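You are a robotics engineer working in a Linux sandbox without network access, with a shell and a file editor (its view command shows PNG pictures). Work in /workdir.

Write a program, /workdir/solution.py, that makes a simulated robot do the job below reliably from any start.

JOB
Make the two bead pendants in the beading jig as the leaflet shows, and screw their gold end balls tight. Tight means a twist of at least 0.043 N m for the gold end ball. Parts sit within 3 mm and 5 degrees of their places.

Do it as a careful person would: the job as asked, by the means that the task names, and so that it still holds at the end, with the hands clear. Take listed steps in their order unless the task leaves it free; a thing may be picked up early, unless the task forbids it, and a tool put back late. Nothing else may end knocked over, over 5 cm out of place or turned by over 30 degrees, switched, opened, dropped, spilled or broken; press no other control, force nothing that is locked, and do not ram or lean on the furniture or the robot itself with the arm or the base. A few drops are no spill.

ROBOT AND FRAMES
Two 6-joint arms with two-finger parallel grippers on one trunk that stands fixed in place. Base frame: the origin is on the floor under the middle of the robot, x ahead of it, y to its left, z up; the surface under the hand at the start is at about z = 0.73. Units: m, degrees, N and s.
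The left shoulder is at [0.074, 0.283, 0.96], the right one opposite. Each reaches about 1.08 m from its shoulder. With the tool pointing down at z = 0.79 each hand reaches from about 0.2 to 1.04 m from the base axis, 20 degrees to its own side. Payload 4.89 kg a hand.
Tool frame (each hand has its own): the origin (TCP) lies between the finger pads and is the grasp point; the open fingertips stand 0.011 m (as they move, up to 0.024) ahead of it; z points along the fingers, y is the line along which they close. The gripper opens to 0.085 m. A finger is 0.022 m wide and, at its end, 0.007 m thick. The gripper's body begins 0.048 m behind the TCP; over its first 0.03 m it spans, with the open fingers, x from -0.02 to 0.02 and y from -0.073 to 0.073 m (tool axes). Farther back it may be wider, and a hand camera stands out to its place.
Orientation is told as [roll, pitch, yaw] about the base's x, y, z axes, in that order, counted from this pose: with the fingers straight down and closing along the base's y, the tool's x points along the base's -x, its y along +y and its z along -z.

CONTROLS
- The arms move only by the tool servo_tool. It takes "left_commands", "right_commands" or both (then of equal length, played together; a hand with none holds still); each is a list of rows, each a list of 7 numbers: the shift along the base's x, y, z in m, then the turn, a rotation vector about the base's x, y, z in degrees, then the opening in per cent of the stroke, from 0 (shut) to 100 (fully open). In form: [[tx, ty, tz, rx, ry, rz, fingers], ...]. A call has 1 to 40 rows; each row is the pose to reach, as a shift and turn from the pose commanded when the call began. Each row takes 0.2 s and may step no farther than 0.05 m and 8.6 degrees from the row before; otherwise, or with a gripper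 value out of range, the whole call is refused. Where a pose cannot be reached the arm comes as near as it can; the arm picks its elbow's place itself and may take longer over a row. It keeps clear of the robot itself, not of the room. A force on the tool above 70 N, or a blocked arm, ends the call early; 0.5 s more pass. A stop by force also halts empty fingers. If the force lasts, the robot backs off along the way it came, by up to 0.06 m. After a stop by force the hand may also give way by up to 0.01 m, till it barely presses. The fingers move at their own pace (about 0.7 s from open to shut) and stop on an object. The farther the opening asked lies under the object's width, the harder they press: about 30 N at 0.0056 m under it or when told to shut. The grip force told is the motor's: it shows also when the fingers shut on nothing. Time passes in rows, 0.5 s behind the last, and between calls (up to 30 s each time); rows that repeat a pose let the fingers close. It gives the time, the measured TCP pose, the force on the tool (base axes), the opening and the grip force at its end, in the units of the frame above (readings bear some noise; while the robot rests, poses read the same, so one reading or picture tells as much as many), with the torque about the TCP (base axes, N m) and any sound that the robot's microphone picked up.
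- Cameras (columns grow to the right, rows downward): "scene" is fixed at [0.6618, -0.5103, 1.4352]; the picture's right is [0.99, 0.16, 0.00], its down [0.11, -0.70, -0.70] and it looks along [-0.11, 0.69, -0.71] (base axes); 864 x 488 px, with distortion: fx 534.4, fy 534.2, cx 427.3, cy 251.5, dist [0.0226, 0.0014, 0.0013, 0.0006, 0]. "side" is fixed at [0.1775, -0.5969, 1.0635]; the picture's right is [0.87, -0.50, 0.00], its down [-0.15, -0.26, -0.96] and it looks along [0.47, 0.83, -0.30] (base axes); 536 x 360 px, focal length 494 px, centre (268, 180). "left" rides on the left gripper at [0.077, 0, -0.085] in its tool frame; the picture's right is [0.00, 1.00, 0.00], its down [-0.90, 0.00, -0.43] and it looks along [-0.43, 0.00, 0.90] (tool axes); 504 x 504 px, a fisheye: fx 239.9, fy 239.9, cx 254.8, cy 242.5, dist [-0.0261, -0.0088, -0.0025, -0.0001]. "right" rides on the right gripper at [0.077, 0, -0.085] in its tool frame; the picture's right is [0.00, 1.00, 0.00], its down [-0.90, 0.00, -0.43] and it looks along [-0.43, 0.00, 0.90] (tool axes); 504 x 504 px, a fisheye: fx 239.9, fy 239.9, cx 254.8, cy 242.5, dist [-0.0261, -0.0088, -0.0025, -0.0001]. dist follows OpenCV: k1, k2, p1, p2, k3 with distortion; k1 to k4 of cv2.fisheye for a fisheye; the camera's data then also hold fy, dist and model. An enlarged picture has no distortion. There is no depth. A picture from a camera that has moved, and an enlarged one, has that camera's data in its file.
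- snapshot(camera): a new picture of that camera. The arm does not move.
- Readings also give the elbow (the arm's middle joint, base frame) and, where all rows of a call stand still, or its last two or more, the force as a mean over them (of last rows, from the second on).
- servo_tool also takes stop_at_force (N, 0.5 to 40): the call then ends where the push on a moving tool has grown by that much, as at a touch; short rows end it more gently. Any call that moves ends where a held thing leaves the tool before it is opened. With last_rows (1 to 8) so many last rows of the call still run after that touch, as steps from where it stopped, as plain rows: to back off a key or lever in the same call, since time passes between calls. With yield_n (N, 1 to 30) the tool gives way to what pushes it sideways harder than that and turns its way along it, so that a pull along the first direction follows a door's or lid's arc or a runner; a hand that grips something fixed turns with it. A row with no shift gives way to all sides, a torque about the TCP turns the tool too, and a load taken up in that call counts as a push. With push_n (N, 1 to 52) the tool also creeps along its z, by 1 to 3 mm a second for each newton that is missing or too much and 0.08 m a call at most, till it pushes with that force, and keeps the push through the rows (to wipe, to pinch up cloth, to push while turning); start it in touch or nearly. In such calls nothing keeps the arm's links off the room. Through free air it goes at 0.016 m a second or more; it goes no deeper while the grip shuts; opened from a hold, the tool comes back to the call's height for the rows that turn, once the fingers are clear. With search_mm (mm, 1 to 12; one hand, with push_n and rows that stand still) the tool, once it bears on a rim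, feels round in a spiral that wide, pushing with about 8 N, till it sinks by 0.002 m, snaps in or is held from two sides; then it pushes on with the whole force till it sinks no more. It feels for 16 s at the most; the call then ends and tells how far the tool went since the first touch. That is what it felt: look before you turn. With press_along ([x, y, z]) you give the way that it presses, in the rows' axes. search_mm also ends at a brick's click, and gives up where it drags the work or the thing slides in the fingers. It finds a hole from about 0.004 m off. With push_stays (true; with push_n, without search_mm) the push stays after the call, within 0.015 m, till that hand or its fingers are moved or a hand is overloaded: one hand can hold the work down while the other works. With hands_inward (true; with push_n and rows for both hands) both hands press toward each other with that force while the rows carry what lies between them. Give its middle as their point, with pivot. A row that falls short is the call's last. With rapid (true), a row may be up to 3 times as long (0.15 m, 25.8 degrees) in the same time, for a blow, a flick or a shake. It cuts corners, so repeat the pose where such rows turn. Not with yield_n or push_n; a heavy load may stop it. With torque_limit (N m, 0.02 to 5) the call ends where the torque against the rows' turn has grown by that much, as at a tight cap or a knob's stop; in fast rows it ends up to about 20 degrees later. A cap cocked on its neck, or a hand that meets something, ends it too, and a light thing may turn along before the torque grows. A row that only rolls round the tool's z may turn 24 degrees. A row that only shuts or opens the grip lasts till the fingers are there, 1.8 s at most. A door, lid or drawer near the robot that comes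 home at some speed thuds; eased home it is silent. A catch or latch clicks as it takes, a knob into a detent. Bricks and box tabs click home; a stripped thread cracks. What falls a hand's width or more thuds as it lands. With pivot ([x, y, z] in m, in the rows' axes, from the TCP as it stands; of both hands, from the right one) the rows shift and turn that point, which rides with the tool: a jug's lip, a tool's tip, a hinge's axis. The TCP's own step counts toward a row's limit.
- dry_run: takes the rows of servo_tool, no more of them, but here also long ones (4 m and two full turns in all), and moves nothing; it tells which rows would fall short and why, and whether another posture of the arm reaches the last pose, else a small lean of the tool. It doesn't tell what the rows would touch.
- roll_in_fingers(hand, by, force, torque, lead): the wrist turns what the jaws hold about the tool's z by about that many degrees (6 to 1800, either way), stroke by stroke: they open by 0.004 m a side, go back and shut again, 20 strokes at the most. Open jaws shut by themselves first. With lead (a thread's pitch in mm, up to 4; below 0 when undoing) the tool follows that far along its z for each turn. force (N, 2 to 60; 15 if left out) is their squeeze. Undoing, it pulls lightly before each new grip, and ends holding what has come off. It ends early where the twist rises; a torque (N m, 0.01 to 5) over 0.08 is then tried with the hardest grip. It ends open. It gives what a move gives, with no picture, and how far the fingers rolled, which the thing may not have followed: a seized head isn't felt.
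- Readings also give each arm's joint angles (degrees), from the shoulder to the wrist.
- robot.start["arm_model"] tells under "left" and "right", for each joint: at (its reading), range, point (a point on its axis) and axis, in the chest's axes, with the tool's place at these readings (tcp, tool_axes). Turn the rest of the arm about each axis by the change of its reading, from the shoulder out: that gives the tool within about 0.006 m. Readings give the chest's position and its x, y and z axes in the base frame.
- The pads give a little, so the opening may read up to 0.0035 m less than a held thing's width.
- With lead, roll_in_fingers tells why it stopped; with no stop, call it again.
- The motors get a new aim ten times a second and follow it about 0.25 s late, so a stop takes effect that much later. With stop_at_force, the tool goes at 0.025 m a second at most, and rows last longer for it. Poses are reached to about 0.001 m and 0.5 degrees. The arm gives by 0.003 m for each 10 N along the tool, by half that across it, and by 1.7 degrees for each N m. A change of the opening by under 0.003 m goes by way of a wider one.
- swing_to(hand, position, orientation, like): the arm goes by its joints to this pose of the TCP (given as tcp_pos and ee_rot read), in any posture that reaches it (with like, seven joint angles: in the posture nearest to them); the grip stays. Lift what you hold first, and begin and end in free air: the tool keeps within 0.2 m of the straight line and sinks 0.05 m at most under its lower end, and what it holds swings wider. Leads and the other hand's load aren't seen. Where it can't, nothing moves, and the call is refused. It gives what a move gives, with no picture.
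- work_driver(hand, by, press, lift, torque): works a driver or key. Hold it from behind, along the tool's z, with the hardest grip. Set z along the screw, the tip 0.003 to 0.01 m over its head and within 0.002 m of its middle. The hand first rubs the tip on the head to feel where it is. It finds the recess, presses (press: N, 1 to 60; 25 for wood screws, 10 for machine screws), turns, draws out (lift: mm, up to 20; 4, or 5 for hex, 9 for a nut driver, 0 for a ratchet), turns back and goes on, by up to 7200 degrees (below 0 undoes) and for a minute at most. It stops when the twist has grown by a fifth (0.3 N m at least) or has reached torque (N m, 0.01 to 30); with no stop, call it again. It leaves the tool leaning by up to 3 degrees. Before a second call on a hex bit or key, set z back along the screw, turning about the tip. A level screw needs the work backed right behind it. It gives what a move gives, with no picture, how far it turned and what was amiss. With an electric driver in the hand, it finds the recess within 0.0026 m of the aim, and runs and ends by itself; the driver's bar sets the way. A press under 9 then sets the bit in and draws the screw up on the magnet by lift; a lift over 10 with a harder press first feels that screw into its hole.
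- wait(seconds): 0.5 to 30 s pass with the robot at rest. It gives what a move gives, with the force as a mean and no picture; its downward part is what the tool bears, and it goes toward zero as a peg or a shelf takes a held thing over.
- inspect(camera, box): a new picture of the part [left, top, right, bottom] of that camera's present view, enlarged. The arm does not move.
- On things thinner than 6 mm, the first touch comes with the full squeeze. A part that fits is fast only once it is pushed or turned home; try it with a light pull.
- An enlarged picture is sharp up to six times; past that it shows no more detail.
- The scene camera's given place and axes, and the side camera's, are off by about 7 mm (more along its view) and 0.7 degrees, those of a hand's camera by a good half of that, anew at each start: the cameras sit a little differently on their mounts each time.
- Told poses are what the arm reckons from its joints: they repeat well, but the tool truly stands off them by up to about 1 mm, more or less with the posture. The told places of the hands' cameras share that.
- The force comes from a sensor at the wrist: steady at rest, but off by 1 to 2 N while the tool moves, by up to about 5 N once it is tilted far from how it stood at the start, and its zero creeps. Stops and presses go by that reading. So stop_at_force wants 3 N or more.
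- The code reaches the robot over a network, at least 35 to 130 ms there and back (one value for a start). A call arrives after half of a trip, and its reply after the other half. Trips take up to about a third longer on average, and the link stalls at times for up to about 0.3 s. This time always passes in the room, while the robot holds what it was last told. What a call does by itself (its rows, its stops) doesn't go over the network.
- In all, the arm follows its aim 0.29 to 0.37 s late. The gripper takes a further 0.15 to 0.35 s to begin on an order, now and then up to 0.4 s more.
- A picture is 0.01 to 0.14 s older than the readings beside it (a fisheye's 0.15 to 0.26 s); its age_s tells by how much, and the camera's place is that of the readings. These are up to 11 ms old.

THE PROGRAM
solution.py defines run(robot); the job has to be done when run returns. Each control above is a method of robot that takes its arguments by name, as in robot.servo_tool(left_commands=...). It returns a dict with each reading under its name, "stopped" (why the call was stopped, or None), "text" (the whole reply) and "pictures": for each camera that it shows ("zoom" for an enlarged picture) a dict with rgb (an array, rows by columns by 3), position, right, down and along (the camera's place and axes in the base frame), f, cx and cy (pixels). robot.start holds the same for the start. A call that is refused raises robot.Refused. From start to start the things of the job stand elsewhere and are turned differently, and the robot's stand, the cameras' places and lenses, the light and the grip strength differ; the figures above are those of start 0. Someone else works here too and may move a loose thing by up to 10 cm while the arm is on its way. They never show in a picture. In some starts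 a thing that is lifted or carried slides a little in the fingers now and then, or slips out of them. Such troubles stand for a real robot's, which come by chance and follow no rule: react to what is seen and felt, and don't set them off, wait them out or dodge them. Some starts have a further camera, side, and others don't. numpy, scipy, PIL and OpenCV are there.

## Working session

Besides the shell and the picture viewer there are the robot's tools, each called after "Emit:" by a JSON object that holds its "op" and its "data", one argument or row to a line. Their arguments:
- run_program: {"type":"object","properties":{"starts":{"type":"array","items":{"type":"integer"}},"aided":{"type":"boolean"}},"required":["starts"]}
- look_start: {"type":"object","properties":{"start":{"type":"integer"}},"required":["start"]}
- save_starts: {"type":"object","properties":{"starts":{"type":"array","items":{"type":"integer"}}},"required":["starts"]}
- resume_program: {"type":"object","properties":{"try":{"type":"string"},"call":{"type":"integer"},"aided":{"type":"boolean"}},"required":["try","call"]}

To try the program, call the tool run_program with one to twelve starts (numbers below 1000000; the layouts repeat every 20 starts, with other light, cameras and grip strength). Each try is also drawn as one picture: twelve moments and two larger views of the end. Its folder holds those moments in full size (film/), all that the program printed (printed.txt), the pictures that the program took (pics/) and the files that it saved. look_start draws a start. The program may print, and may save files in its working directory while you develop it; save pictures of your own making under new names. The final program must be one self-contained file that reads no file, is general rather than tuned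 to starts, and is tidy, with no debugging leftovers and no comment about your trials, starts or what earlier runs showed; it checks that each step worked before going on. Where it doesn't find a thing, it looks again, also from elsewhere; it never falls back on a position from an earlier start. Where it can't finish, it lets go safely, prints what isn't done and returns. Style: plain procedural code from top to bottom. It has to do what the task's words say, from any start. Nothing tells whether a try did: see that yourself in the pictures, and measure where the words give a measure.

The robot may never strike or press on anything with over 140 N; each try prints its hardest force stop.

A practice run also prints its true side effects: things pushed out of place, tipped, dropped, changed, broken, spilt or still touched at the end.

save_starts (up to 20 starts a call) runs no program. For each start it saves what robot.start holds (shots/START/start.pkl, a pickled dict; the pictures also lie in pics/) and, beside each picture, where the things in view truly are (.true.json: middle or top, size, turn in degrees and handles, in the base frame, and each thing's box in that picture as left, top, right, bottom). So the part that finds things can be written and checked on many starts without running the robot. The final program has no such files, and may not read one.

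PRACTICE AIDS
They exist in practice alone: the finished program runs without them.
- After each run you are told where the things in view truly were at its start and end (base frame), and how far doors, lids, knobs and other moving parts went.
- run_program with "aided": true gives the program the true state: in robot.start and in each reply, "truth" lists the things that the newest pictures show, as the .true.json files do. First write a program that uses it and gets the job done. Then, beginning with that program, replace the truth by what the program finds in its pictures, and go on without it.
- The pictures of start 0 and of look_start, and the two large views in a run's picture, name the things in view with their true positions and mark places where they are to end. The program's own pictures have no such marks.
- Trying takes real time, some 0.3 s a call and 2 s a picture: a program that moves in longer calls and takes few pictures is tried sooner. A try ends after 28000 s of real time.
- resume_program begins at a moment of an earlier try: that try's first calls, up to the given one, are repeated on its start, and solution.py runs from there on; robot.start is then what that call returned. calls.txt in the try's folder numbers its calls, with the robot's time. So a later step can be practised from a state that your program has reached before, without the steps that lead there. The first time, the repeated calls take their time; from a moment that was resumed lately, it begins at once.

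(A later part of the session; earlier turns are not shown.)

View /workdir/tmp/v.png

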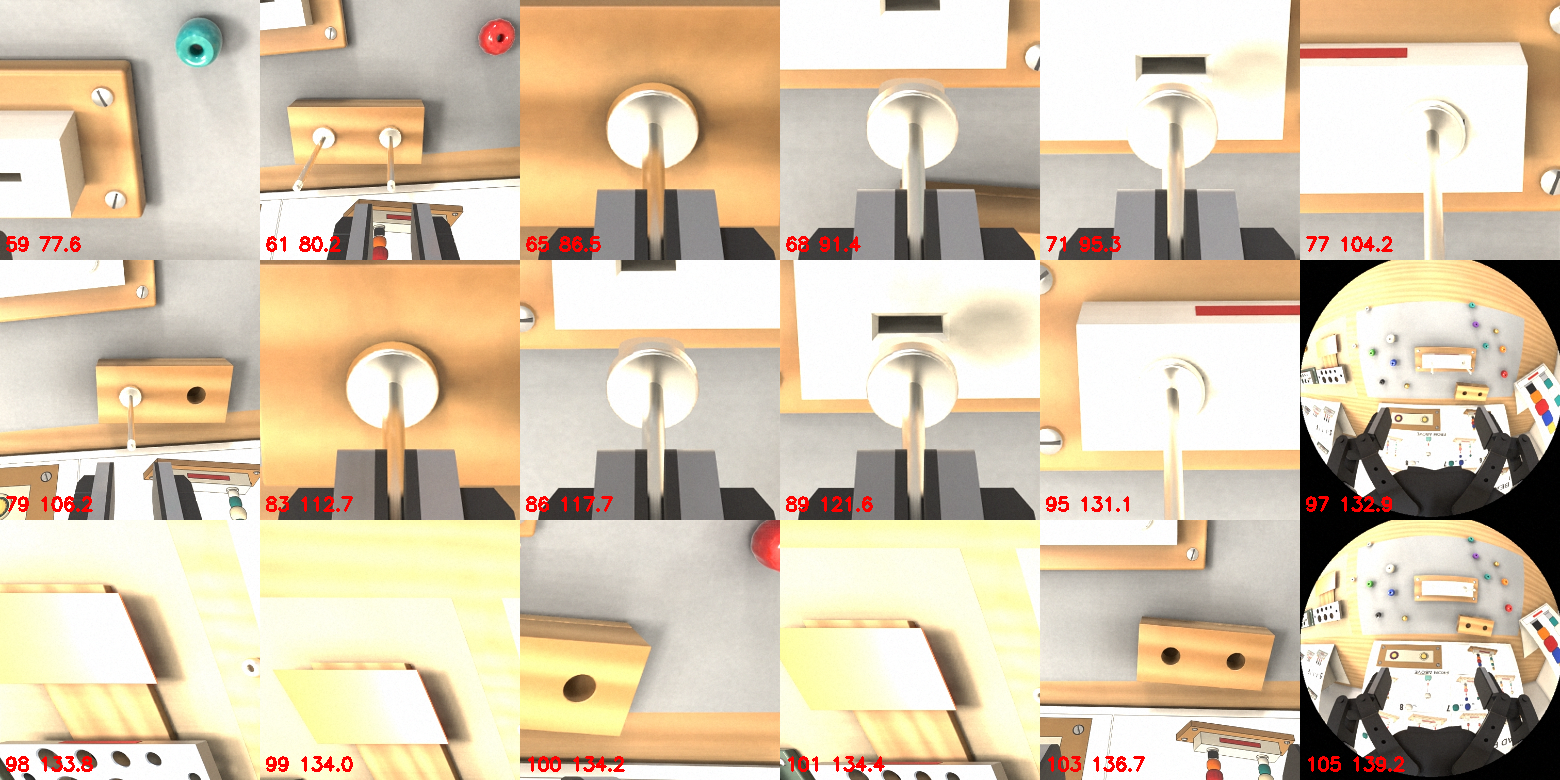

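```bash
cd /workdir && ls && wc -l src/* solution.py && cat solution.py | sed -n 1,420p
```

```text
__pycache__
build.sh
devlib.py
devrun.py
devwrap.py
ev1.py
ev10.py
ev11.py
ev12.py
ev13.py
ev14.py
ev15.py
ev16.py
ev17.py
ev18.py
ev19.py
ev2.py
ev20.py
ev21.py
ev22.py
ev3.py
ev4.py
ev5.py
ev6.py
ev7.py
ev8.py
ev9.py
exp.py
exp2.py
final.sh
fit1.py
fit2.py
fit3.py
lib.py
montage.py
odd.sh
pics
runs
shots
sl.py
solution.py
src
st.py
start0
sv.py
t.py
tmp
    76 src/a_head.py
   108 src/b_arm.py
    87 src/c_cam.py
   106 src/d_jig.py
   193 src/e_bead.py
    99 src/f_bar.py
   143 src/g_look.py
   241 src/h_pick.py
   214 src/i_place.py
    30 src/z_run.py
  1263 solution.py
  2560 total
"""Make the two bead pendants in the beading jig and screw their gold end balls tight."""
import cv2
import numpy as np
from scipy.ndimage import gaussian_filter1d, map_coordinates, maximum_filter
from scipy.optimize import least_squares
from scipy.spatial.transform import Rotation

# ---------------------------------------------------------------- the parts (m)

TABLE = 0.73
JIG_TOP = TABLE + 0.030
JIG_SIZE = (0.032, 0.116)        # the white top: across, along
JIG_BASE = (0.062, 0.152)
SLOT = 0.036                     # from the jig's middle to each slot
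BLOCK_TOP = TABLE + 0.023
BLOCK_SIZE = (0.044, 0.096)
BLOCK_HOLE = 0.024               # from the findings block's middle to each hole
EYE = 0.015                      # a pendant bar from below: eye, flange, rod
FLANGE = 0.003
FLANGE_RIM = (0.0078,)           # radii: the rim of the flange's upper face
SILVER_FACE = (0.0031, 0.0048)   # and the two rims of a silver bead's flat end
ROD = 0.072
ROD_TOP = JIG_TOP + FLANGE + ROD
LEAD = 0.0007                    # the end ball's thread
TIGHT = 0.08                     # N m: the 0.043 asked for, and room for the wrist sensor's noise

# kind -> radius, height, rounding of the flank, radii of the circles on its ends (hole, rim), range of hue in degrees
BEADS = {"silver": (0.0068, 0.010, 0.28, (0.0025, 0.0060), None),
         "black": (0.0071, 0.013, 0.20, (0.00265, 0.00645), None),
         "cream": (0.0105, 0.018, 0.47, (0.00225,), None),
         "teal": (0.0076, 0.014, 0.28, (0.0024, 0.0060), (140, 205)),
         "blue": (0.0087, 0.018, 0.42, (0.00245,), (205, 250)),
         "orange": (0.0093, 0.016, 0.46, (0.0025,), (12, 50)),
         "red": (0.0111, 0.019, 0.47, (0.0025,), (-20, 14)),
         "gold": (0.0067, 0.014, 0.45, (0.0021,), (24, 58)),
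         "green": (0.0091, 0.016, 0.60, (0.0026,), (75, 140)),
         "purple": (0.0076, 0.014, 0.25, (0.0024,), (250, 320))}

# the leaflet's steps in order: (pendant as seen from the jig's red stripe, part)
STEPS = [("left", "bar"), ("right", "bar"),
         ("left", "silver"), ("right", "black"), ("left", "teal"), ("right", "orange"),
         ("left", "cream"), ("right", "red"), ("left", "teal"), ("right", "blue"), ("left", "silver"),
         ("left", "gold"), ("right", "gold")]

# ---------------------------------------------------------------- the robot

HANDS = ("left", "right")
SHOULDER = {"left": np.array([0.06, 0.42]), "right": np.array([0.06, -0.42])}
PARK = {"left": (0.42, 0.40), "right": (0.40, -0.45)}
REACH = 0.87
WALL = 0.325                     # a wrist this far left of the jig still keeps its forearm off the wall
WRIST = 0.24                     # from the TCP back to the wrist
FINGERS_DOWN = np.diag([-1.0, 1.0, -1.0])
UP = np.array([0.0, 0.0, 1.0])
STROKE = 0.0852
FINGER = 0.022                   # a finger's width
TIP = 0.024                      # the nearly shut fingertips stand this far ahead of the TCP
TIPS = np.array([0, 0, TIP - 0.005])                 # seats in the tool for a bar that lies on the table
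TIP_CORNER = np.array([-0.007, 0, TIP - 0.0033])
BEAD_GRIP = TABLE + TIP + 0.002  # heights of the TCP
BAR_GRIP = BLOCK_TOP + 0.060
TRAVEL = ROD_TOP + TIP + 0.022
BAR_TRAVEL = ROD_TOP + 0.125
SURVEY = TABLE + 0.23

reading = {}                     # the newest readings
aim = {}                         # hand -> commanded [position, (roll, pitch, yaw), opening]
lens = {}                        # hand -> the hand camera's data in the tool frame
grasped = {}                     # hand -> where its camera saw the held part at the grasp, in the tool frame
mount = {}                       # hand -> correction of the camera's told pose (turn, shift)
jig = {}                         # hand -> the jig's (x, y, yaw) as that hand sees it
block = []                       # the findings block's x, y, yaw
loose = []                       # what was found on the table and in the block
astray = set()                   # the kinds of which a bead may have fallen over
misses = []                      # the shifts and turns at which a bar's eye has missed its slot
pendant = {}                     # side -> the parts in place


# ---------------------------------------------------------------- moving

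def note(reply):
    reading.update({k: v for k, v in reply.items() if k.startswith(HANDS)})
    return reply


def tcp(hand):
    return np.array(reading[hand + "_tcp_pos"], float)


def gap(hand):
    return reading[hand + "_finger_gap"]


def turn_of(angles):
    return Rotation.from_euler("xyz", angles, degrees=True)


def tool_axes(angles):
    return turn_of(angles).as_matrix() @ FINGERS_DOWN


def play(robot, hand, poses, **options):
    """Run poses (position, angles, opening in m) as one call; tell why it stopped, if it did."""
    place, angles, _ = aim[hand]
    back = turn_of(angles).inv()
    rows = [[*(p - place), *(turn_of(a) * back).as_rotvec(degrees=True), np.clip(100 * g / STROKE, 0, 100)]
            for p, a, g in poses]
    stopped = note(robot.servo_tool(**{hand + "_commands": np.array(rows).tolist()}, **options))["stopped"]
    path = np.array([np.r_[p, a] for p, a, _ in [aim[hand]] + poses])
    end = path[-1]
    short = not stopped and np.linalg.norm(tcp(hand) - end[:3]) > 0.006
    if stopped or short:         # the commanded pose stays on the path, as far along as the tool got
        path = np.concatenate([np.linspace(a, b, 100) for a, b in zip(path, path[1:])])
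        turned = (turn_of(path[:, 3:]).inv() * turn_of(reading[hand + "_ee_rot"])).magnitude()
        end = path[np.hypot(np.linalg.norm(path[:, :3] - tcp(hand), axis=1), 0.05 * turned).argmin()]
    aim[hand] = [tcp(hand) if short else end[:3], end[3:], poses[-1][2]]
    return "out of reach" if short else stopped


def move(robot, hand, *places, angles=None, opening=None, step=0.04, turn_step=8.0, rest=0, **options):
    """Go through the places in straight lines; the tool turns on the longest of them."""
    place, was, width = aim[hand]
    places = [np.asarray(p, float) for p in places] or [place]
    angles = was if angles is None else np.asarray(angles, float)
    width = width if opening is None else opening
    legs = list(zip([place] + places[:-1], places))
    turning = int(np.argmax([np.linalg.norm((b - a)[:2]) for a, b in legs]))
    poses = []
    for i, (a, b) in enumerate(legs):
        first, last = (was if i <= turning else angles), (was if i < turning else angles)
        n = int(max(1, np.ceil(np.linalg.norm(b - a) / step), np.ceil(np.linalg.norm(last - first) / turn_step)))
        poses += [(a + (b - a) * k / n, first + (last - first) * k / n, width) for k in range(1, n + 1)]
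    poses += poses[-1:] * rest
    while poses:
        n = min(len(poses), 40)
        while np.abs(poses[n - 1][1] - aim[hand][1]).max() > 330:
            n -= 1
        stopped = play(robot, hand, poses[:n], **options)
        if stopped:
            return stopped
        poses = poses[n:]
    return None


def go(robot, hand, place, angles=(0, 0, 0), opening=None, over=TRAVEL):
    """Go to a place in free air, above the pendants, and come to rest there."""
    over = max(over, min(aim[hand][0][2], place[2]))
    way = [at_height(aim[hand][0], over)] * int(aim[hand][0][2] < over) + [at_height(place, max(over, place[2]))]
    stopped = move(robot, hand, *way, *[place] * int(place[2] < over), angles=angles, opening=opening, rest=2)
    if not stopped:              # keep the reckoning of the commanded pose in step with the readings
        off = tcp(hand) - aim[hand][0]
        turned = (reading[hand + "_ee_rot"] - aim[hand][1] + 180) % 360 - 180
        share = 1.0 if np.linalg.norm(off) > 0.002 or np.abs(turned).max() > 1 else 0.25
        aim[hand][:2] = aim[hand][0] + share * off, aim[hand][1] + share * turned
    return stopped


def lower(robot, hand, place, step=0.005, force=5):
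    """Go to the place gently; tell whether the tool met something on the way."""
    return bool(move(robot, hand, place, step=step, stop_at_force=force))


def grip(robot, hand, opening):
    move(robot, hand, opening=opening)


def in_tool(hand, point):
    return (point - tcp(hand)) @ tool_axes(reading[hand + "_ee_rot"])


def in_room(hand, point):
    return tcp(hand) + tool_axes(reading[hand + "_ee_rot"]) @ point


def within_reach(hand, xy, height):
    """The nearest place at that height that the hand can take with its fingers straight down."""
    reach = np.interp(height, (TRAVEL, 1.0), (REACH + 0.03, REACH))
    out = np.asarray(xy[:2]) - SHOULDER[hand]
    x, y = xy[:2] - out * max(0.0, 1 - reach / np.linalg.norm(out))
    return np.array([x, min(y, jig["left"][1] + WALL) if jig else y, height])


def beyond_reach(hand, xy):
    return xy[:2] - within_reach(hand, xy, TRAVEL)[:2]


# ---------------------------------------------------------------- cameras

def axes_of(picture):
    return np.c_[picture["right"], picture["down"], picture["along"]]


def corrected(picture, correction):
    """The picture with its camera's pose put right by a turn and a shift in the camera's axes."""
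    axes = axes_of(picture)
    right, down, along = (axes @ Rotation.from_rotvec(correction[:3]).as_matrix()).T
    return dict(picture, position=picture["position"] + axes @ correction[3:6], right=right, down=down, along=along)


def project(picture, points):
    points = np.asarray(points, float)
    x, y, z = np.moveaxis((points - picture["position"]) @ axes_of(picture), -1, 0)
    if picture.get("model") == "fisheye":
        off = np.hypot(x, y) + 1e-12
        t = np.arctan2(off, z)
        bent = t * np.polyval([*picture["dist"][::-1], 1.0], t * t) / off
        return np.stack([picture["cx"] - 0.5 + picture["f"] * bent * x,
                         picture["cy"] - 0.5 + picture["fy"] * bent * y], -1)
    z = np.maximum(z, 1e-6)
    return np.stack([picture["cx"] + picture["f"] * x / z, picture["cy"] + picture["f"] * y / z], -1)


def on_plane(picture, pixel, height):
    """Where the ray through a pixel of an enlarged picture meets the level plane at that height."""
    ray = axes_of(picture) @ [(pixel[0] - picture["cx"]) / picture["f"], (pixel[1] - picture["cy"]) / picture["f"], 1]
    return picture["position"] + ray * (height - picture["position"][2]) / ray[2]


def from_hand(hand, picture):
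    """A hand camera's picture, placed by the tool's pose and the camera's measured mount."""
    return corrected(dict(picture, position=in_room(hand, lens[hand]["position"])), mount[hand])


def snapshot(robot, hand):
    return from_hand(hand, robot.snapshot(camera=hand)["pictures"][hand])


def enlarge(robot, hand, point, radius):
    """An enlarged picture of what lies within the radius of the point."""
    axes = tool_axes(reading[hand + "_ee_rot"])
    camera = from_hand(hand, dict(lens[hand], **{k: axes @ lens[hand][k] for k in ("right", "down", "along")}))
    half = max(30, camera["f"] * np.arctan(radius / np.linalg.norm(point - camera["position"])))
    u, v = np.clip(project(camera, point), half, np.array(camera["rgb"].shape[1::-1]) - half)
    box = [int(round(b)) for b in (u - half, v - half, u + half, v + half)]
    return from_hand(hand, robot.inspect(camera=hand, box=box)["pictures"]["zoom"])


def flat(yaw):
    c, s = np.cos(np.radians(yaw)), np.sin(np.radians(yaw))
    return np.array([[c, -s], [s, c]])


def at_height(xy, height):
    xy = np.asarray(xy, float)[..., :2]
    return np.concatenate([xy, np.full(xy.shape[:-1] + (1,), height)], -1)


def apart(a, b):
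    return np.linalg.norm(np.subtract(a[:2], b[:2]))


def grid(corner, size, cell):
    """Level points: rows run along x, columns along y."""
    return np.stack(np.meshgrid(*[c + np.arange(0, s, cell) for c, s in zip(corner, size)], indexing="ij"), -1)


def sample(picture, points):
    """The colours at a grid of points, and which of them the picture shows."""
    uv = project(picture, points).astype(np.float32)
    rows, columns = picture["rgb"].shape[:2]
    seen = (uv[..., 0] > 0) & (uv[..., 0] < columns - 1) & (uv[..., 1] > 0) & (uv[..., 1] < rows - 1)
    if picture.get("model") == "fisheye":
        seen &= np.hypot(uv[..., 0] - picture["cx"], uv[..., 1] - picture["cy"]) < 0.47 * columns
    colours = cv2.remap(picture["rgb"], uv[..., 0], uv[..., 1], cv2.INTER_LINEAR, borderMode=cv2.BORDER_REPLICATE)
    return colours.astype(np.float32), seen


def ways(n):
    """n directions, evenly spread round a circle."""
    t = np.arange(n) * 2 * np.pi / n
    return np.c_[np.cos(t), np.sin(t)]


# ---------------------------------------------------------------- the jig

def spot_jig(picture):
    """The best match of the jig's white top with its two slots: (score, x, y, yaw)."""
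    cell = 0.002
    points = grid((0.25, -0.45), (0.8, 1.1), cell)
    colours, seen = sample(picture, at_height(points, JIG_TOP))
    ahead = (at_height(points, JIG_TOP) - picture["position"]) @ axes_of(picture)
    seen &= ahead[..., 1] < 0.3 * ahead[..., 2]          # the gripper fills the picture below that
    seen = cv2.erode(seen.astype(np.uint8), np.ones((13, 51), np.uint8))
    blue = colours[..., 2]
    best = (0.0, 0.0, 0.0, 0.0)
    for yaw in range(-60, 61, 4):
        u, v = np.abs(np.moveaxis(grid((-0.07, -0.07), (0.141, 0.141), cell) @ flat(yaw), -1, 0))
        outside = np.maximum(u - JIG_SIZE[0] / 2, v - JIG_SIZE[1] / 2)
        slots = (u < 0.0025) & (np.abs(v - SLOT) < 0.007)
        pattern = cv2.GaussianBlur(((outside < 0) & ~slots).astype(np.float32), (0, 0), 0.8)
        near = (outside < 0.009).astype(np.float32)
        pattern = (pattern - pattern[near > 0].mean()) * near
        mean = cv2.filter2D(blue, -1, near / near.sum())
        spread = np.sqrt(np.maximum(cv2.filter2D(blue * blue, -1, near) - near.sum() * mean ** 2, 100 * near.sum()))
        score = cv2.filter2D(blue, -1, pattern) / (spread * np.linalg.norm(pattern)) * seen
        i = np.unravel_index(score.argmax(), score.shape)
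        best = max(best, (float(score[i]), *points[i], float(yaw)))
    return best


def jig_rim(pose):
    """Points on the rim of the jig's top and the outward direction at each."""
    t = np.linspace(-0.42, 0.42, 14)[:, None]
    points, outward = [], []
    for side in np.array([[1, 0], [-1, 0], [0, 1], [0, -1]]):
        points.append((side / 2 + t * side[::-1]) * JIG_SIZE)
        outward.append(side + 0 * t)
    axes = flat(pose[2]).T
    return at_height(np.vstack(points) @ axes + pose[:2], JIG_TOP), at_height(np.vstack(outward) @ axes, 0)


def rim_edges(picture, pose, reach):
    """The steps from white to darker within reach (m) of the jig's rim: pixels and their normals."""
    points, outward = jig_rim(pose)
    uv = project(picture, points)
    along = project(picture, points + 1e-4 * np.cross(outward, UP)) - uv
    along /= np.linalg.norm(along, axis=1, keepdims=True)
    normal = along[:, ::-1] * [1, -1]
    normal *= np.sign(np.sum((project(picture, points + 1e-4 * outward) - uv) * normal, 1, keepdims=True))
    span = reach * picture["f"] / np.linalg.norm(points.mean(0) - picture["position"])
    s = np.arange(-span - 1, span + 1, 0.25)
    white = picture["rgb"][..., 1:].mean(2)
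    line = uv[:, None] + normal[:, None] * s[:, None]
    profile = sum(map_coordinates(white, np.moveaxis(line + k * along[:, None], -1, 0)[::-1], order=1, mode="nearest")
                  for k in (-1, 0, 1))
    fall = -gaussian_filter1d(profile, 4, axis=1, order=1)
    return uv + normal * s[fall.argmax(1), None], normal


def fit_jig(pictures, pose):
    """Fit the jig's pose and the camera's mount to pictures with told camera poses.

    Gives both and the median misfit in pixels."""
    poses = [np.array(spot_jig(p)[1:]) for p in pictures]
    x = np.r_[np.zeros(6), pose]
    for reach in (0.005, 0.003, 0.0012, 0.0008):
        edges = [rim_edges(corrected(p, x[:6]), j, reach) for p, j in zip(pictures, poses)]

        def misfit(x):
            rim = jig_rim(x[6:])[0]
            return np.concatenate([np.sum((project(corrected(p, x[:6]), rim) - uv) * normal, 1)
                                   for p, (uv, normal) in zip(pictures, edges)] + [x[:3] / 0.012, x[3:6] / 0.012])

        fit = least_squares(misfit, x, loss="soft_l1", f_scale=0.4, x_scale=[1e-3] * 8 + [0.1])
        x, poses = fit.x, [fit.x[6:]] * len(pictures)
    return x[6:], x[:6], float(np.median(np.abs(fit.fun)))


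def calibrate(robot, hand):
    """Find the jig, then measure it and the mount of this hand's camera from several sides."""
    known = [pose[:2] for pose in jig.values()]
    for place in 2 * known or [(0.64, 0.12), (0.60, -0.02), (0.60, 0.26), (0.50, 0.10), (0.72, 0.05)]:
        go(robot, hand, within_reach(hand, place, SURVEY + 0.02), opening=STROKE)
        score, *pose = spot_jig(snapshot(robot, hand))
        if score < 0.7 or any(apart(pose, xy) > 0.02 for xy in known):
            continue
        pictures = []
        for dx, dy, rise, yaw in [(0.02, 0, 0.20, 0), (0, -0.02, 0.125, -70), (-0.01, -0.045, 0.125, 0),
                                  (-0.01, 0.045, 0.125, 0), (0, 0.02, 0.125, 70)]:
            go(robot, hand, within_reach(hand, np.add(pose[:2], [dx, dy]), JIG_TOP + rise), (0, 0, yaw))
            pictures.append(enlarge(robot, hand, at_height(pose, JIG_TOP), 0.08))
        pose, correction, misfit = fit_jig(pictures, pose)
        if misfit < 0.9:
            jig[hand], mount[hand] = pose, correction
            return


def slot_of(hand, side):
    return jig[hand][:2] + flat(jig[hand][2]) @ [0, SLOT if side == "left" else -SLOT]


def outside(pose, size, xy):
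    """How far places lie outside a rectangle."""
    beyond = np.abs((np.asarray(xy)[..., :2] - pose[:2]) @ flat(pose[2])) - np.divide(size, 2)
    return np.linalg.norm(np.maximum(beyond, 0), axis=-1)


# ---------------------------------------------------------------- finding beads

def patch(offset, radius):
    """A filter that takes the mean over a disc, set off from the middle (in cells)."""
    n = int(radius + np.abs(offset).max())
    rows, columns = np.mgrid[-n:n + 1, -n:n + 1]
    disc = (np.hypot(rows - offset[0], columns - offset[1]) <= radius).astype(np.float32)
    return disc / disc.sum()


def in_view(picture, points):
    """Which points a wide hand picture shows clear of the gripper, and not too much from the side."""
    rays = points - picture["position"]
    rays /= np.linalg.norm(rays, axis=-1, keepdims=True)
    _, down, along = np.moveaxis(rays @ axes_of(picture), -1, 0)
    return (down < 0.13) & (along > 0.62) & (rays[..., 2] < -0.72)


def contrasts(colours, blur):
    """The slopes of a picture along its columns and its rows, with colour counting more than shade."""
    logs = cv2.GaussianBlur(np.log(colours + 15), (0, 0), blur)
    return np.gradient(2.5 * logs - 1.5 * logs.mean(2, keepdims=True), axis=(0, 1))


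def spots(picture):
    """Small things with edges all round them in a wide picture: (strength, x, y), strongest first."""
    cell = 0.0015
    points = at_height(grid(picture["position"][:2] - 0.39, (0.78, 0.78), cell), TABLE + 0.008)
    along_x, along_y = contrasts(sample(picture, points)[0], 0.7)
    rim, around = [], []
    for way in ways(16).astype(np.float32):
        edges = np.tanh(np.linalg.norm(way[0] * along_x + way[1] * along_y, axis=2) / 0.17)
        rim.append(cv2.filter2D(edges, -1, patch(0.007 / cell * way, 0.004 / cell)))
        around.append(cv2.filter2D(edges, -1, patch(0.020 / cell * way, 0.004 / cell)))
    score = np.sort(rim, axis=0)[:6].mean(0) - 0.8 * np.sort(around, axis=0)[4:9].mean(0)
    score = cv2.GaussianBlur(score, (0, 0), 1.5)
    peaks = (score == maximum_filter(score, 13)) & (score > 0.06) & in_view(picture, points)
    return sorted(((float(s), *p[:2]) for s, p in zip(score[peaks], points[peaks])), reverse=True)


def edge_view(picture, point, radius):
    """The enlarged picture redrawn as if aimed at the point, with its edges in sixteen directions."""
    along = point - picture["position"]
```

```bash
cd /workdir && sed -n 420,860p solution.py
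```

```text
    along = point - picture["position"]
    distance = np.linalg.norm(along)
    down = np.cross(along, picture["right"]) / np.linalg.norm(np.cross(along, picture["right"]))
    pixel = max(0.0002, distance / 1100, radius / 240)
    half = int(radius / pixel)
    view = dict(position=picture["position"], right=np.cross(down, along / distance), down=down, along=along / distance,
                f=distance / pixel, cx=half, cy=half, pixel=pixel)
    rows, columns = np.mgrid[-half:half + 1, -half:half + 1] * pixel
    points = point + rows[..., None] * view["down"] + columns[..., None] * view["right"]
    smooth = cv2.GaussianBlur(picture["rgb"].astype(np.float32), (0, 0), 0.35 * picture["f"] / view["f"] + 0.2)
    view["rgb"] = sample(dict(picture, rgb=smooth), points)[0]
    down, right = contrasts(view["rgb"], 1.1)
    view["edges"] = []
    for c, s in ways(32)[:16].astype(np.float32):
        across = np.linalg.norm(c * right + s * down, axis=2)
        sides = [cv2.warpAffine(across, np.float32([[1, 0, k * c], [0, 1, k * s]]), across.shape) for k in (-3.5, 3.5)]
        ridge = across - 0.5 * (sides[0] + sides[1] + np.linalg.norm(c * down - s * right, axis=2))
        view["edges"].append(np.tanh(np.maximum(cv2.GaussianBlur(ridge, (0, 0), 0.8), 0) / 0.03))
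    return view


def look_at(robot, hand, point, radius):
    return edge_view(enlarge(robot, hand, point, radius), point, radius)


def turned_shape(radii, heights, centre, axis):
    """Points on a turned body with these radii at these heights along its axis."""
    side = np.cross(axis, [1.0, 0.0, 0.0] if abs(axis[0]) < 0.9 else [0.0, 1.0, 0.0])
    side /= np.linalg.norm(side)
    round_ = ways(96) @ [side, np.cross(axis, side)]
    return np.concatenate([centre + r * round_ + h * axis for r, h in zip(radii, heights)])


def outline(view, points):
    """32 pixels spread evenly along the outline of a convex body."""
    hull = cv2.convexHull(np.float32(project(view, points)))[:, 0]
    hull = np.vstack([hull, hull[:1]])
    run = np.r_[0, np.cumsum(np.linalg.norm(np.diff(hull, axis=0), axis=1))]
    return np.stack([np.interp(np.arange(32) / 32 * run[-1], run, part) for part in hull.T], -1)


def edges_between(view, a, b):
    """The picture's edges that run like the line from one pixel to another."""
    return view["edges"][int(round(np.arctan2(b[0] - a[0], a[1] - b[1]) / np.pi * 16)) % 16]


def profile(kind):
    """A bead's radii, and their heights along its axis. An end ball has a dome above and a bevel below."""
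    radius, height, rounding, _, _ = BEADS[kind]
    s = np.sin(np.linspace(-np.pi / 2, np.pi / 2, 13))
    taper = rounding * (s ** 2 + 0.6 * s ** 8)
    if kind == "gold":
        taper = np.where(s > 0, np.abs(s) ** 2.5, rounding * s ** 8)
    return radius * np.sqrt(1 - taper), s * height / 2


def resting(kind, xy, axis):
    """The middle of a bead that rests on the table with its axis that way."""
    radii, heights = profile(kind)
    return at_height(xy, TABLE + np.max(radii * np.hypot(*axis[:2]) - heights * axis[2]))


def bead_outlines(view, kind, centre, axis):
    """The outline of a bead, then the circles on the end that the camera sees."""
    _, height, _, circles, _ = BEADS[kind]
    lines = [outline(view, turned_shape(*profile(kind), centre, axis))]
    facing = np.dot(view["position"] - centre, axis) / np.linalg.norm(view["position"] - centre)
    if facing < -0.25 or facing > 0.25 and kind != "gold":
        end = [np.sign(facing) * (height / 2 - 0.0003)]
        lines += [outline(view, turned_shape([r], end, centre, axis)) for r in circles]
    return lines


def best_shift(view, lines, reach):
    """Slide outlines over the edges by up to reach (m): the best score and its shift in pixels."""
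    n = int(reach / view["pixel"])
    weights = [1.0, 0.8, 0.6][:len(lines)]
    total = sum(weight * cv2.getRectSubPix(edges_between(view, line[i - 2], line[i]), (2 * n + 1,) * 2, line[i - 1])
                for line, weight in zip(lines, weights) for i in range(32))
    total = cv2.GaussianBlur(total / (32 * sum(weights)), (0, 0), 0.6)
    row, column = np.unravel_index(total.argmax(), total.shape)
    return float(total[row, column]), np.array([column - n, row - n], float)


def match_bead(view, kind, centre, reach, axis=UP):
    """Fit a bead of that kind near the centre, at the centre's height: (score, centre)."""
    for reach in (reach, 0.0016):
        score, shift = best_shift(view, bead_outlines(view, kind, centre, axis), reach)
        centre = on_plane(view, project(view, centre) + shift, centre[2])
    return score, centre


def fit_bead(views, kind, xy, reach):
    """The bead of that kind that best explains the pictures: upright, or tipped if such a bead may have fallen."""
    lies = [(0, 0)]
    if kind in astray:
        lies += [(90, yaw) for yaw in range(-90, 270 if kind == "gold" else 90, 10)]
        lies += [(180, 0)] if kind == "gold" else [(48, yaw) for yaw in range(-180, 180, 15)]
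    fits = []
    for tilt, yaw in lies:
        axis = turn_of((0, -tilt, yaw)).apply(UP)
        scores, centres = zip(*[match_bead(view, kind, resting(kind, xy, axis), reach, axis) for view in views])
        fits.append(dict(kind=kind, centre=np.median(centres, axis=0), axis=axis, tilt=tilt, yaw=yaw,
                         score=np.mean(scores)))
    return max(fits, key=lambda part: part["score"] - 0.05 * bool(part["tilt"]))


def bead_colour(view, part):
    """Hue and saturation of the fitted bead, its brightness against the ground and that of its top against it."""
    kind, centre, axis = part["kind"], part["centre"], part["axis"]
    lines = bead_outlines(view, kind, centre, axis)
    middle = lines[0].mean(0)

    def median_in(line, hole=None):
        mask = cv2.fillPoly(np.zeros(view["rgb"].shape[:2], np.uint8), [np.int32(line)], 1)
        if hole is not None:
            cv2.fillPoly(mask, [np.int32(hole)], 0)
        return np.median(view["rgb"][mask > 0], axis=0) + 1 if mask.any() else np.ones(3)

    body = median_in(middle + 0.85 * (lines[0] - middle), lines[1] if len(lines) > 1 else None)
    ground = median_in(middle + 1.8 * (lines[0] - middle), middle + 1.2 * (lines[0] - middle))
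    top = outline(view, turned_shape([0.0018], [BEADS[kind][1] / 2], centre, axis))
    hue, saturation, _ = cv2.cvtColor(np.float32([[body]]), cv2.COLOR_RGB2HSV)[0, 0]
    return hue, saturation, body.max() / ground.max(), median_in(top).max() / body.max()


def looks_right(view, part):
    """Whether a fitted bead is clear enough and has its kind's colour and, if it stands, its hole."""
    kind = part["kind"]
    glossy = kind in ("black", "teal") or kind == "silver" and part["tilt"]      # their flanks mirror the table
    if part["score"] < (0.44 if glossy else 0.62 if kind == "gold" else 0.55):
        return False
    hue, saturation, brightness, top = bead_colour(view, part)
    if BEADS[kind][4]:
        low, high = BEADS[kind][4]
        colour = (hue - low) % 360 < high - low and saturation > 0.3
    else:                                        # warm light tints what has no colour
        colour = saturation < (0.5 if 15 < hue < 75 else 0.28) and (brightness < 0.65) == (kind == "black")
    if kind == "gold":
        return colour and brightness > 0.6 and (top > 0.7 or part["tilt"] > 0)
    hole = bead_outlines(view, kind, part["centre"], UP)[1:2]
    return colour and (part["tilt"] > 0 or (top < 0.8 or kind == "black") and best_shift(view, hole, 0.0004)[0] > 0.33)


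def name_beads(view, xy, reach):
    """The beads near that place in an enlarged picture."""
    found = [part for part in (fit_bead([view], kind, xy, reach) for kind in BEADS) if looks_right(view, part)]
    return [part for part in found if all(
        other["score"] <= part["score"] or apart(other["centre"], part["centre"]) > 0.012 for other in found)]


# ---------------------------------------------------------------- finding pendant bars

def flange_spots(picture):
    """Colourless discs on wood in a wide picture: (strength, x, y), strongest first."""
    cell = 0.0015
    points = at_height(grid(picture["position"][:2] - 0.39, (0.78, 0.78), cell), BLOCK_TOP + FLANGE)
    colours = sample(picture, points)[0] + 10
    warmth = np.log(colours[..., 0] / colours[..., 2])
    tint = np.log(colours.max(2) / colours.min(2))
    around = np.sort([cv2.filter2D(warmth, -1, patch(0.014 / cell * way, 0.003 / cell)) for way in ways(12)], axis=0)
    score = around[2] - cv2.filter2D(tint, -1, patch((0, 0), 0.0065 / cell))
    peaks = (score == maximum_filter(score, 15)) & (score > 0.15) & in_view(picture, points)
    return sorted(((float(s), *p[:2]) for s, p in zip(score[peaks], points[peaks])), reverse=True)


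def match_rings(view, radii, centre, reach):
    """Fit level rings near the centre, at the centre's height: (score, centre)."""
    for reach in (reach, 0.0016):
        score, shift = best_shift(view, [outline(view, turned_shape([r], [0], centre, UP)) for r in radii], reach)
        centre = on_plane(view, project(view, centre) + shift, centre[2])
    return score, centre


def match_part(view, kind, centre, reach):
    """Fit an upright bead, or the upper face of a bar's flange: (score, centre)."""
    return match_rings(view, FLANGE_RIM, centre, reach) if kind == "bar" else match_bead(view, kind, centre, reach)


def edge_along(view, start, end):
    """How clearly the picture shows an edge from one point to another."""
    a, b = project(view, [start, end])
    return map_coordinates(edges_between(view, a, b), np.linspace(a, b, 30).T[::-1], order=1).mean()


def match_block(view, flange):
    """Fit the findings block's top, given a flange over one of its holes: (score, (x, y, yaw))."""
    corners = np.array([[1, 1], [1, -1], [-1, -1], [-1, 1], [1, 1]]) * BLOCK_SIZE / 2
    view = dict(view, edges=[cv2.GaussianBlur(maximum_filter(e, 5), (0, 0), 1.5) for e in view["edges"]])
    best = (0.0, None)
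    for yaw in np.arange(-180, 180, 0.5):
        middle = flange[:2] + flat(yaw) @ [0, BLOCK_HOLE]
        rim = at_height(middle + corners @ flat(yaw).T, BLOCK_TOP)
        score = np.mean([edge_along(view, a, b) for a, b in zip(rim, rim[1:])])
        if score > best[0]:
            best = (score, np.r_[middle, (yaw + 90) % 180 - 90])
    return best


def name_bar(robot, hand, xy):
    """The bar that stands in the findings block near that place, or None. Its eye lies along the block."""
    point = at_height(xy, BLOCK_TOP + FLANGE)
    view = look_at(robot, hand, point, 0.085)
    score, centre = match_part(view, "bar", point, 0.012)
    wood, pose = match_block(view, centre)
    if score < 0.6 or wood < 0.5:
        return None
    block[:] = pose
    return dict(kind="bar", centre=centre, tilt=0, yaw=pose[2], score=score)


def lying_bar_scores(picture, points):
    """How well a bar fits with its flange at each point of a millimetre grid and its rod along the grid's rows."""
    def at(values, along, across=0):
        return np.roll(values, (-along, -across), (0, 1))

    along, across = contrasts(sample(picture, points)[0], 0.7)
    slope = cv2.blur(across, (1, 7))         # it changes its sign across a thin line, but not across a border
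    thin = cv2.blur(np.linalg.norm(slope, axis=2), (9, 1)) - np.linalg.norm(cv2.blur(slope, (9, 1)), axis=2)
    line = cv2.blur(np.tanh((thin - (at(thin, 0, 9) + at(thin, 0, -9)) / 2) / 0.025), (3, 32))
    busy = cv2.blur(np.tanh(np.linalg.norm(np.dstack([along, across]), axis=2) / 0.1), (13, 15))
    rod, eye, beyond = np.minimum(at(line, 17), at(line, 51)), at(busy, -10), (at(busy, 81) + at(busy, -30)) / 2
    return (2 * rod + eye - beyond) / 3 * in_view(picture, points)


def find_lying_bar(robot, hand, place):
    """Look from three sides for a bar that lies near that place: (its flange's x and y, its rod's yaw), or None."""
    pictures = []
    for offset in [(0.08, 0.0), (0.03, 0.07), (-0.02, -0.07)]:
        go(robot, hand, within_reach(hand, place[:2] + offset, SURVEY), opening=STROKE)
        pictures.append(snapshot(robot, hand))
    square = grid((-0.26, -0.26), (0.52, 0.52), 0.001)
    best = (0.65, None)
    for yaw in range(-180, 180, 3):
        points = at_height(square @ flat(yaw).T + place[:2], TABLE + 0.006)
        scores = np.median([lying_bar_scores(p, points) for p in pictures], axis=0)
        middles = points[..., :2] + flat(yaw) @ [ROD / 2, 0]
        scores *= np.linalg.norm(square, axis=2) < 0.18
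        scores *= on_station(middles + [0.045, 0])           # the leaflet's prints can pass for a bar
        for pose, size in [(jig[hand], JIG_BASE)] + [(block, BLOCK_SIZE)] * bool(block):      # and so can these edges
            scores *= outside(pose, size, middles) > 0.008
        i = np.unravel_index(scores.argmax(), scores.shape)
        if scores[i] > best[0]:
            best = (scores[i], (points[i][:2], yaw))
    return best[1]


# ---------------------------------------------------------------- looking for parts

def remember(part):
    if part:
        loose[:] = [other for other in loose if apart(other["centre"], part["centre"]) > 0.01] + [part]
    return part


def forget(part):
    loose[:] = [other for other in loose if other is not part]


def on_station(xy):
    """Whether places belong to the jig's part of the bench: the leaflet stands behind, other work on the right."""
    ahead, left = np.moveaxis(np.asarray(xy)[..., :2] - jig["left"][:2], -1, 0)
    return (ahead < np.where(left < 0.25, 0.16, 0.08)) & (left > -0.33)


def examine(robot, hand, xy):
    """Note the beads near that place, and give them by their kinds."""
    view = look_at(robot, hand, at_height(xy, TABLE + 0.008), 0.036)
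    parts = {part["kind"]: remember(part) for part in name_beads(view, xy, 0.016)
             if outside(jig[hand], JIG_BASE, part["centre"]) > 0.002}
    return parts


def look_near(robot, hand, place, radius, bars=0, thorough=False):
    """From where the hand is, examine the likeliest spots near the place; if thorough, also faint and known ones."""
    picture = snapshot(robot, hand)
    eye, depth, found = picture["position"], 24 if thorough else 10, []
    hidden = [eye[:2] + (slot_of(hand, side) - eye[:2]) * (eye[2] - TABLE - 0.008) / (eye[2] - z)
              for side in pendant for z in np.arange(JIG_TOP, ROD_TOP + 0.01, 0.005)]    # behind the pendants

    def unknown(xy):
        return (outside(jig[hand], JIG_BASE, xy) > 0.002 and apart(xy, place) < radius
                and (on_station(xy) or apart(xy, place) < 0.13)
                and all(apart(xy, other) > 0.016 for other in hidden + [p["centre"] for p in loose if not thorough]))

    if bars:
        for _, *xy in [s for s in flange_spots(picture) if unknown(s[1:])][:depth // 2]:
            if sum(part["kind"] == "bar" for part in loose) < bars:
                remember(name_bar(robot, hand, xy))
    for strength, *xy in [s for s in spots(picture) if unknown(s[1:])
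                          and not (block and outside(block, BLOCK_SIZE, s[1:]) < 0.002)][:depth]:
        if strength > 1.5 / depth and unknown(xy):
            found += examine(robot, hand, xy).values()
    return found


def look_around(robot, place, bars=0, thorough=False):
    """Look over the table from high above that place."""
    hand = take_turn(robot, "right" if place[1] < jig["left"][1] - 0.25 and "right" in jig else "left")
    above = within_reach(hand, (min(place[0], jig[hand][0] + 0.06), place[1]), SURVEY)
    go(robot, hand, above, opening=STROKE)
    for part in look_near(robot, hand, place, 0.5, bars, thorough):
        if part["tilt"]:         # a print on the leaflet can pass for a fallen bead, but not from two places
            centre = part["centre"]
            go(robot, hand, within_reach(hand, above + [0, np.copysign(0.09, centre[1] - above[1]), 0], SURVEY))
            _, again = match_bead(look_at(robot, hand, centre, 0.036), part["kind"], centre, 0.016, part["axis"])
            if apart(again, centre) > 0.003:
                forget(part)


def park(robot, hand):
    """Take the hand out of the way; tell whether it got there."""
    for _ in range(2):
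        if apart(tcp(hand), PARK[hand]) > 0.01:
            go(robot, hand, at_height(PARK[hand], SURVEY + 0.04), opening=STROKE)
    return apart(tcp(hand), PARK[hand]) <= 0.01


def take_turn(robot, hand):
    """Make room for this hand."""
    if not park(robot, HANDS[hand == "left"]):
        raise RuntimeError("there was no room for the %s hand" % hand)
    return hand


def hand_for(xy):
    left, right = (apart(xy, SHOULDER[hand]) for hand in HANDS)
    return "right" if left > max(REACH, right) and "right" in jig else "left"


def search(robot, kinds, least=0):
    """Look over the table, ever more closely and from at least so many places, till all these parts are known."""
    def missing():
        return [k for k in kinds if sum(part["kind"] == k for part in loose) < kinds.count(k)]

    views = [(0.03, 0.16), (0.03, -0.14), (-0.11, -0.14), (-0.11, 0.16), (0.06, 0.0), (-0.26, 0.0),
             (0.03, 0.28), (0.05, -0.22), (-0.24, 0.24), (-0.24, -0.22)]
    for n, view in enumerate(2 * views):
        if n >= least and not missing():
            return
        if n >= 8:
            astray.update(missing())
        look_around(robot, jig["left"][:2] + view, kinds.count("bar") * ("bar" in missing()), thorough=n >= 4)


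def stand_over(robot, kind):
    """Bring a hand above a loose part of that kind and make sure that it stands there, free to grasp: (hand, part)."""
    for attempt in range(10):
        search(robot, [kind])
        part = max((p for p in loose if p["kind"] == kind), default=None,
                   key=lambda p: (on_station(p["centre"]), not p["tilt"], p["score"]))
        if part is None:
            break
        if part["tilt"] or attempt > 1:
            astray.add(kind)
        xy = part["centre"][:2]
        hand = take_turn(robot, hand_for(xy))
        yaw = part["yaw"] if kind == "bar" else free_yaw(hand, part)
        go(robot, hand, within_reach(hand, xy, TRAVEL), (0, 0, yaw), opening_for(kind))
        forget(part)
        if kind == "bar":
            part = remember(name_bar(robot, hand, xy))
        else:
            part = study(robot, hand, kind, xy) if kind in astray else examine(robot, hand, xy).get(kind)
        if part is None:
            look_again(robot, kind, xy)
        elif kind != "bar" and awkward(hand, part):
            reset_bead(robot, hand, part)
        else:
            astray.clear()
            return hand, part
    raise RuntimeError("no %s was found that could be picked up" % called(kind))


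def look_again(robot, kind, xy):
    """A part was not where it had been: find out what now stands around that place."""
    if kind == "bar":
        block.clear()
        loose[:] = [part for part in loose if part["kind"] != "bar"]
    look_around(robot, xy, 2 * (kind == "bar"))


def called(kind):
    return {"bar": "pendant bar", "gold": "gold end ball"}.get(kind, kind + " bead")


# ---------------------------------------------------------------- picking up

def opening_for(kind):
    return 0.016 if kind == "bar" else 2 * BEADS[kind][0] + 0.012


def holds(hand, kind):
    width = 0.004 if kind == "bar" else 2 * BEADS[kind][0]
    return max(width - 0.0035, 0.0015) < gap(hand) < width + 0.002


def obstacles(hand, part):
    """What stands around the part, as rows of x, y, radius and top."""
    rows = [(*p["centre"][:2], 0.002, BLOCK_TOP + FLANGE + ROD) if p["kind"] == "bar" else
            (*p["centre"][:2], BEADS.get(p["kind"], [0.01])[0], TABLE + 0.02) for p in loose if p is not part]
    for side, parts in pendant.items():
        rows += [(*slot_of(hand, side), 0.012, ROD_TOP - 0.01)]
        rows += [(*slot_of(hand, side), 0.007, ROD_TOP + 0.009 * ("gold" in parts))]
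    for pose, size, top in [(jig[hand], JIG_BASE, TABLE + 0.012), (jig[hand], JIG_SIZE, JIG_TOP),
                            (block, BLOCK_SIZE, BLOCK_TOP)]:
        if len(pose):
            rim = ways(120) / np.abs(ways(120)).max(1, keepdims=True) * size / 2
            rows += [(*xy, 0.0, top) for xy in rim @ flat(pose[2]).T + pose[:2]]
    return np.array(rows)


def clearance(things, point, angles, seat, opening):
    """How far the gripper stays from the things when that seat in the tool is at the point."""
    boxes = [(0.0, 0.012, opening / 2 + 0.014, -TIP),        # middle x, half x, half y, begins so far behind the TCP
             (0.0, 0.020, opening / 2 + 0.034, 0.014), (0.0, 0.020, 0.070, 0.040),
             (0.070, 0.031, 0.016, 0.084), (-0.044, 0.014, 0.018, 0.080), (0.0, 0.039, 0.039, 0.096),
             (0.0, 0.065, 0.065, 0.170)]
    least = 1.0
    for share in np.linspace(0, 1, 8):
        points = np.c_[things[:, :2], TABLE + share * (things[:, 3] - TABLE)]
        x, y, z = ((points - point) @ tool_axes(angles) + seat).T
        for middle, half_x, half_y, behind in boxes:
            beside = np.hypot(np.maximum(np.abs(x - middle) - half_x, 0), np.maximum(np.abs(y) - half_y, 0))
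            least = min(least, np.maximum(beside - things[:, 2], 2 * (z + behind)).min())
    return least


def room_at(hand, part, yaw):
    place = at_height(part["centre"], BEAD_GRIP)
    return clearance(obstacles(hand, part), place, (0, 0, yaw), 0, opening_for(part["kind"]))


def free_yaw(hand, part):
    """The least turn of the gripper that leaves it room to grasp the bead."""
    return max(range(-100, 101, 10), key=lambda yaw: min(room_at(hand, part, yaw), 0.012) - abs(yaw) * 2e-5)


def note_bump(hand):
    """A finger has come down on something: keep clear of both their places from now on."""
    for way in (-1, 1):
```

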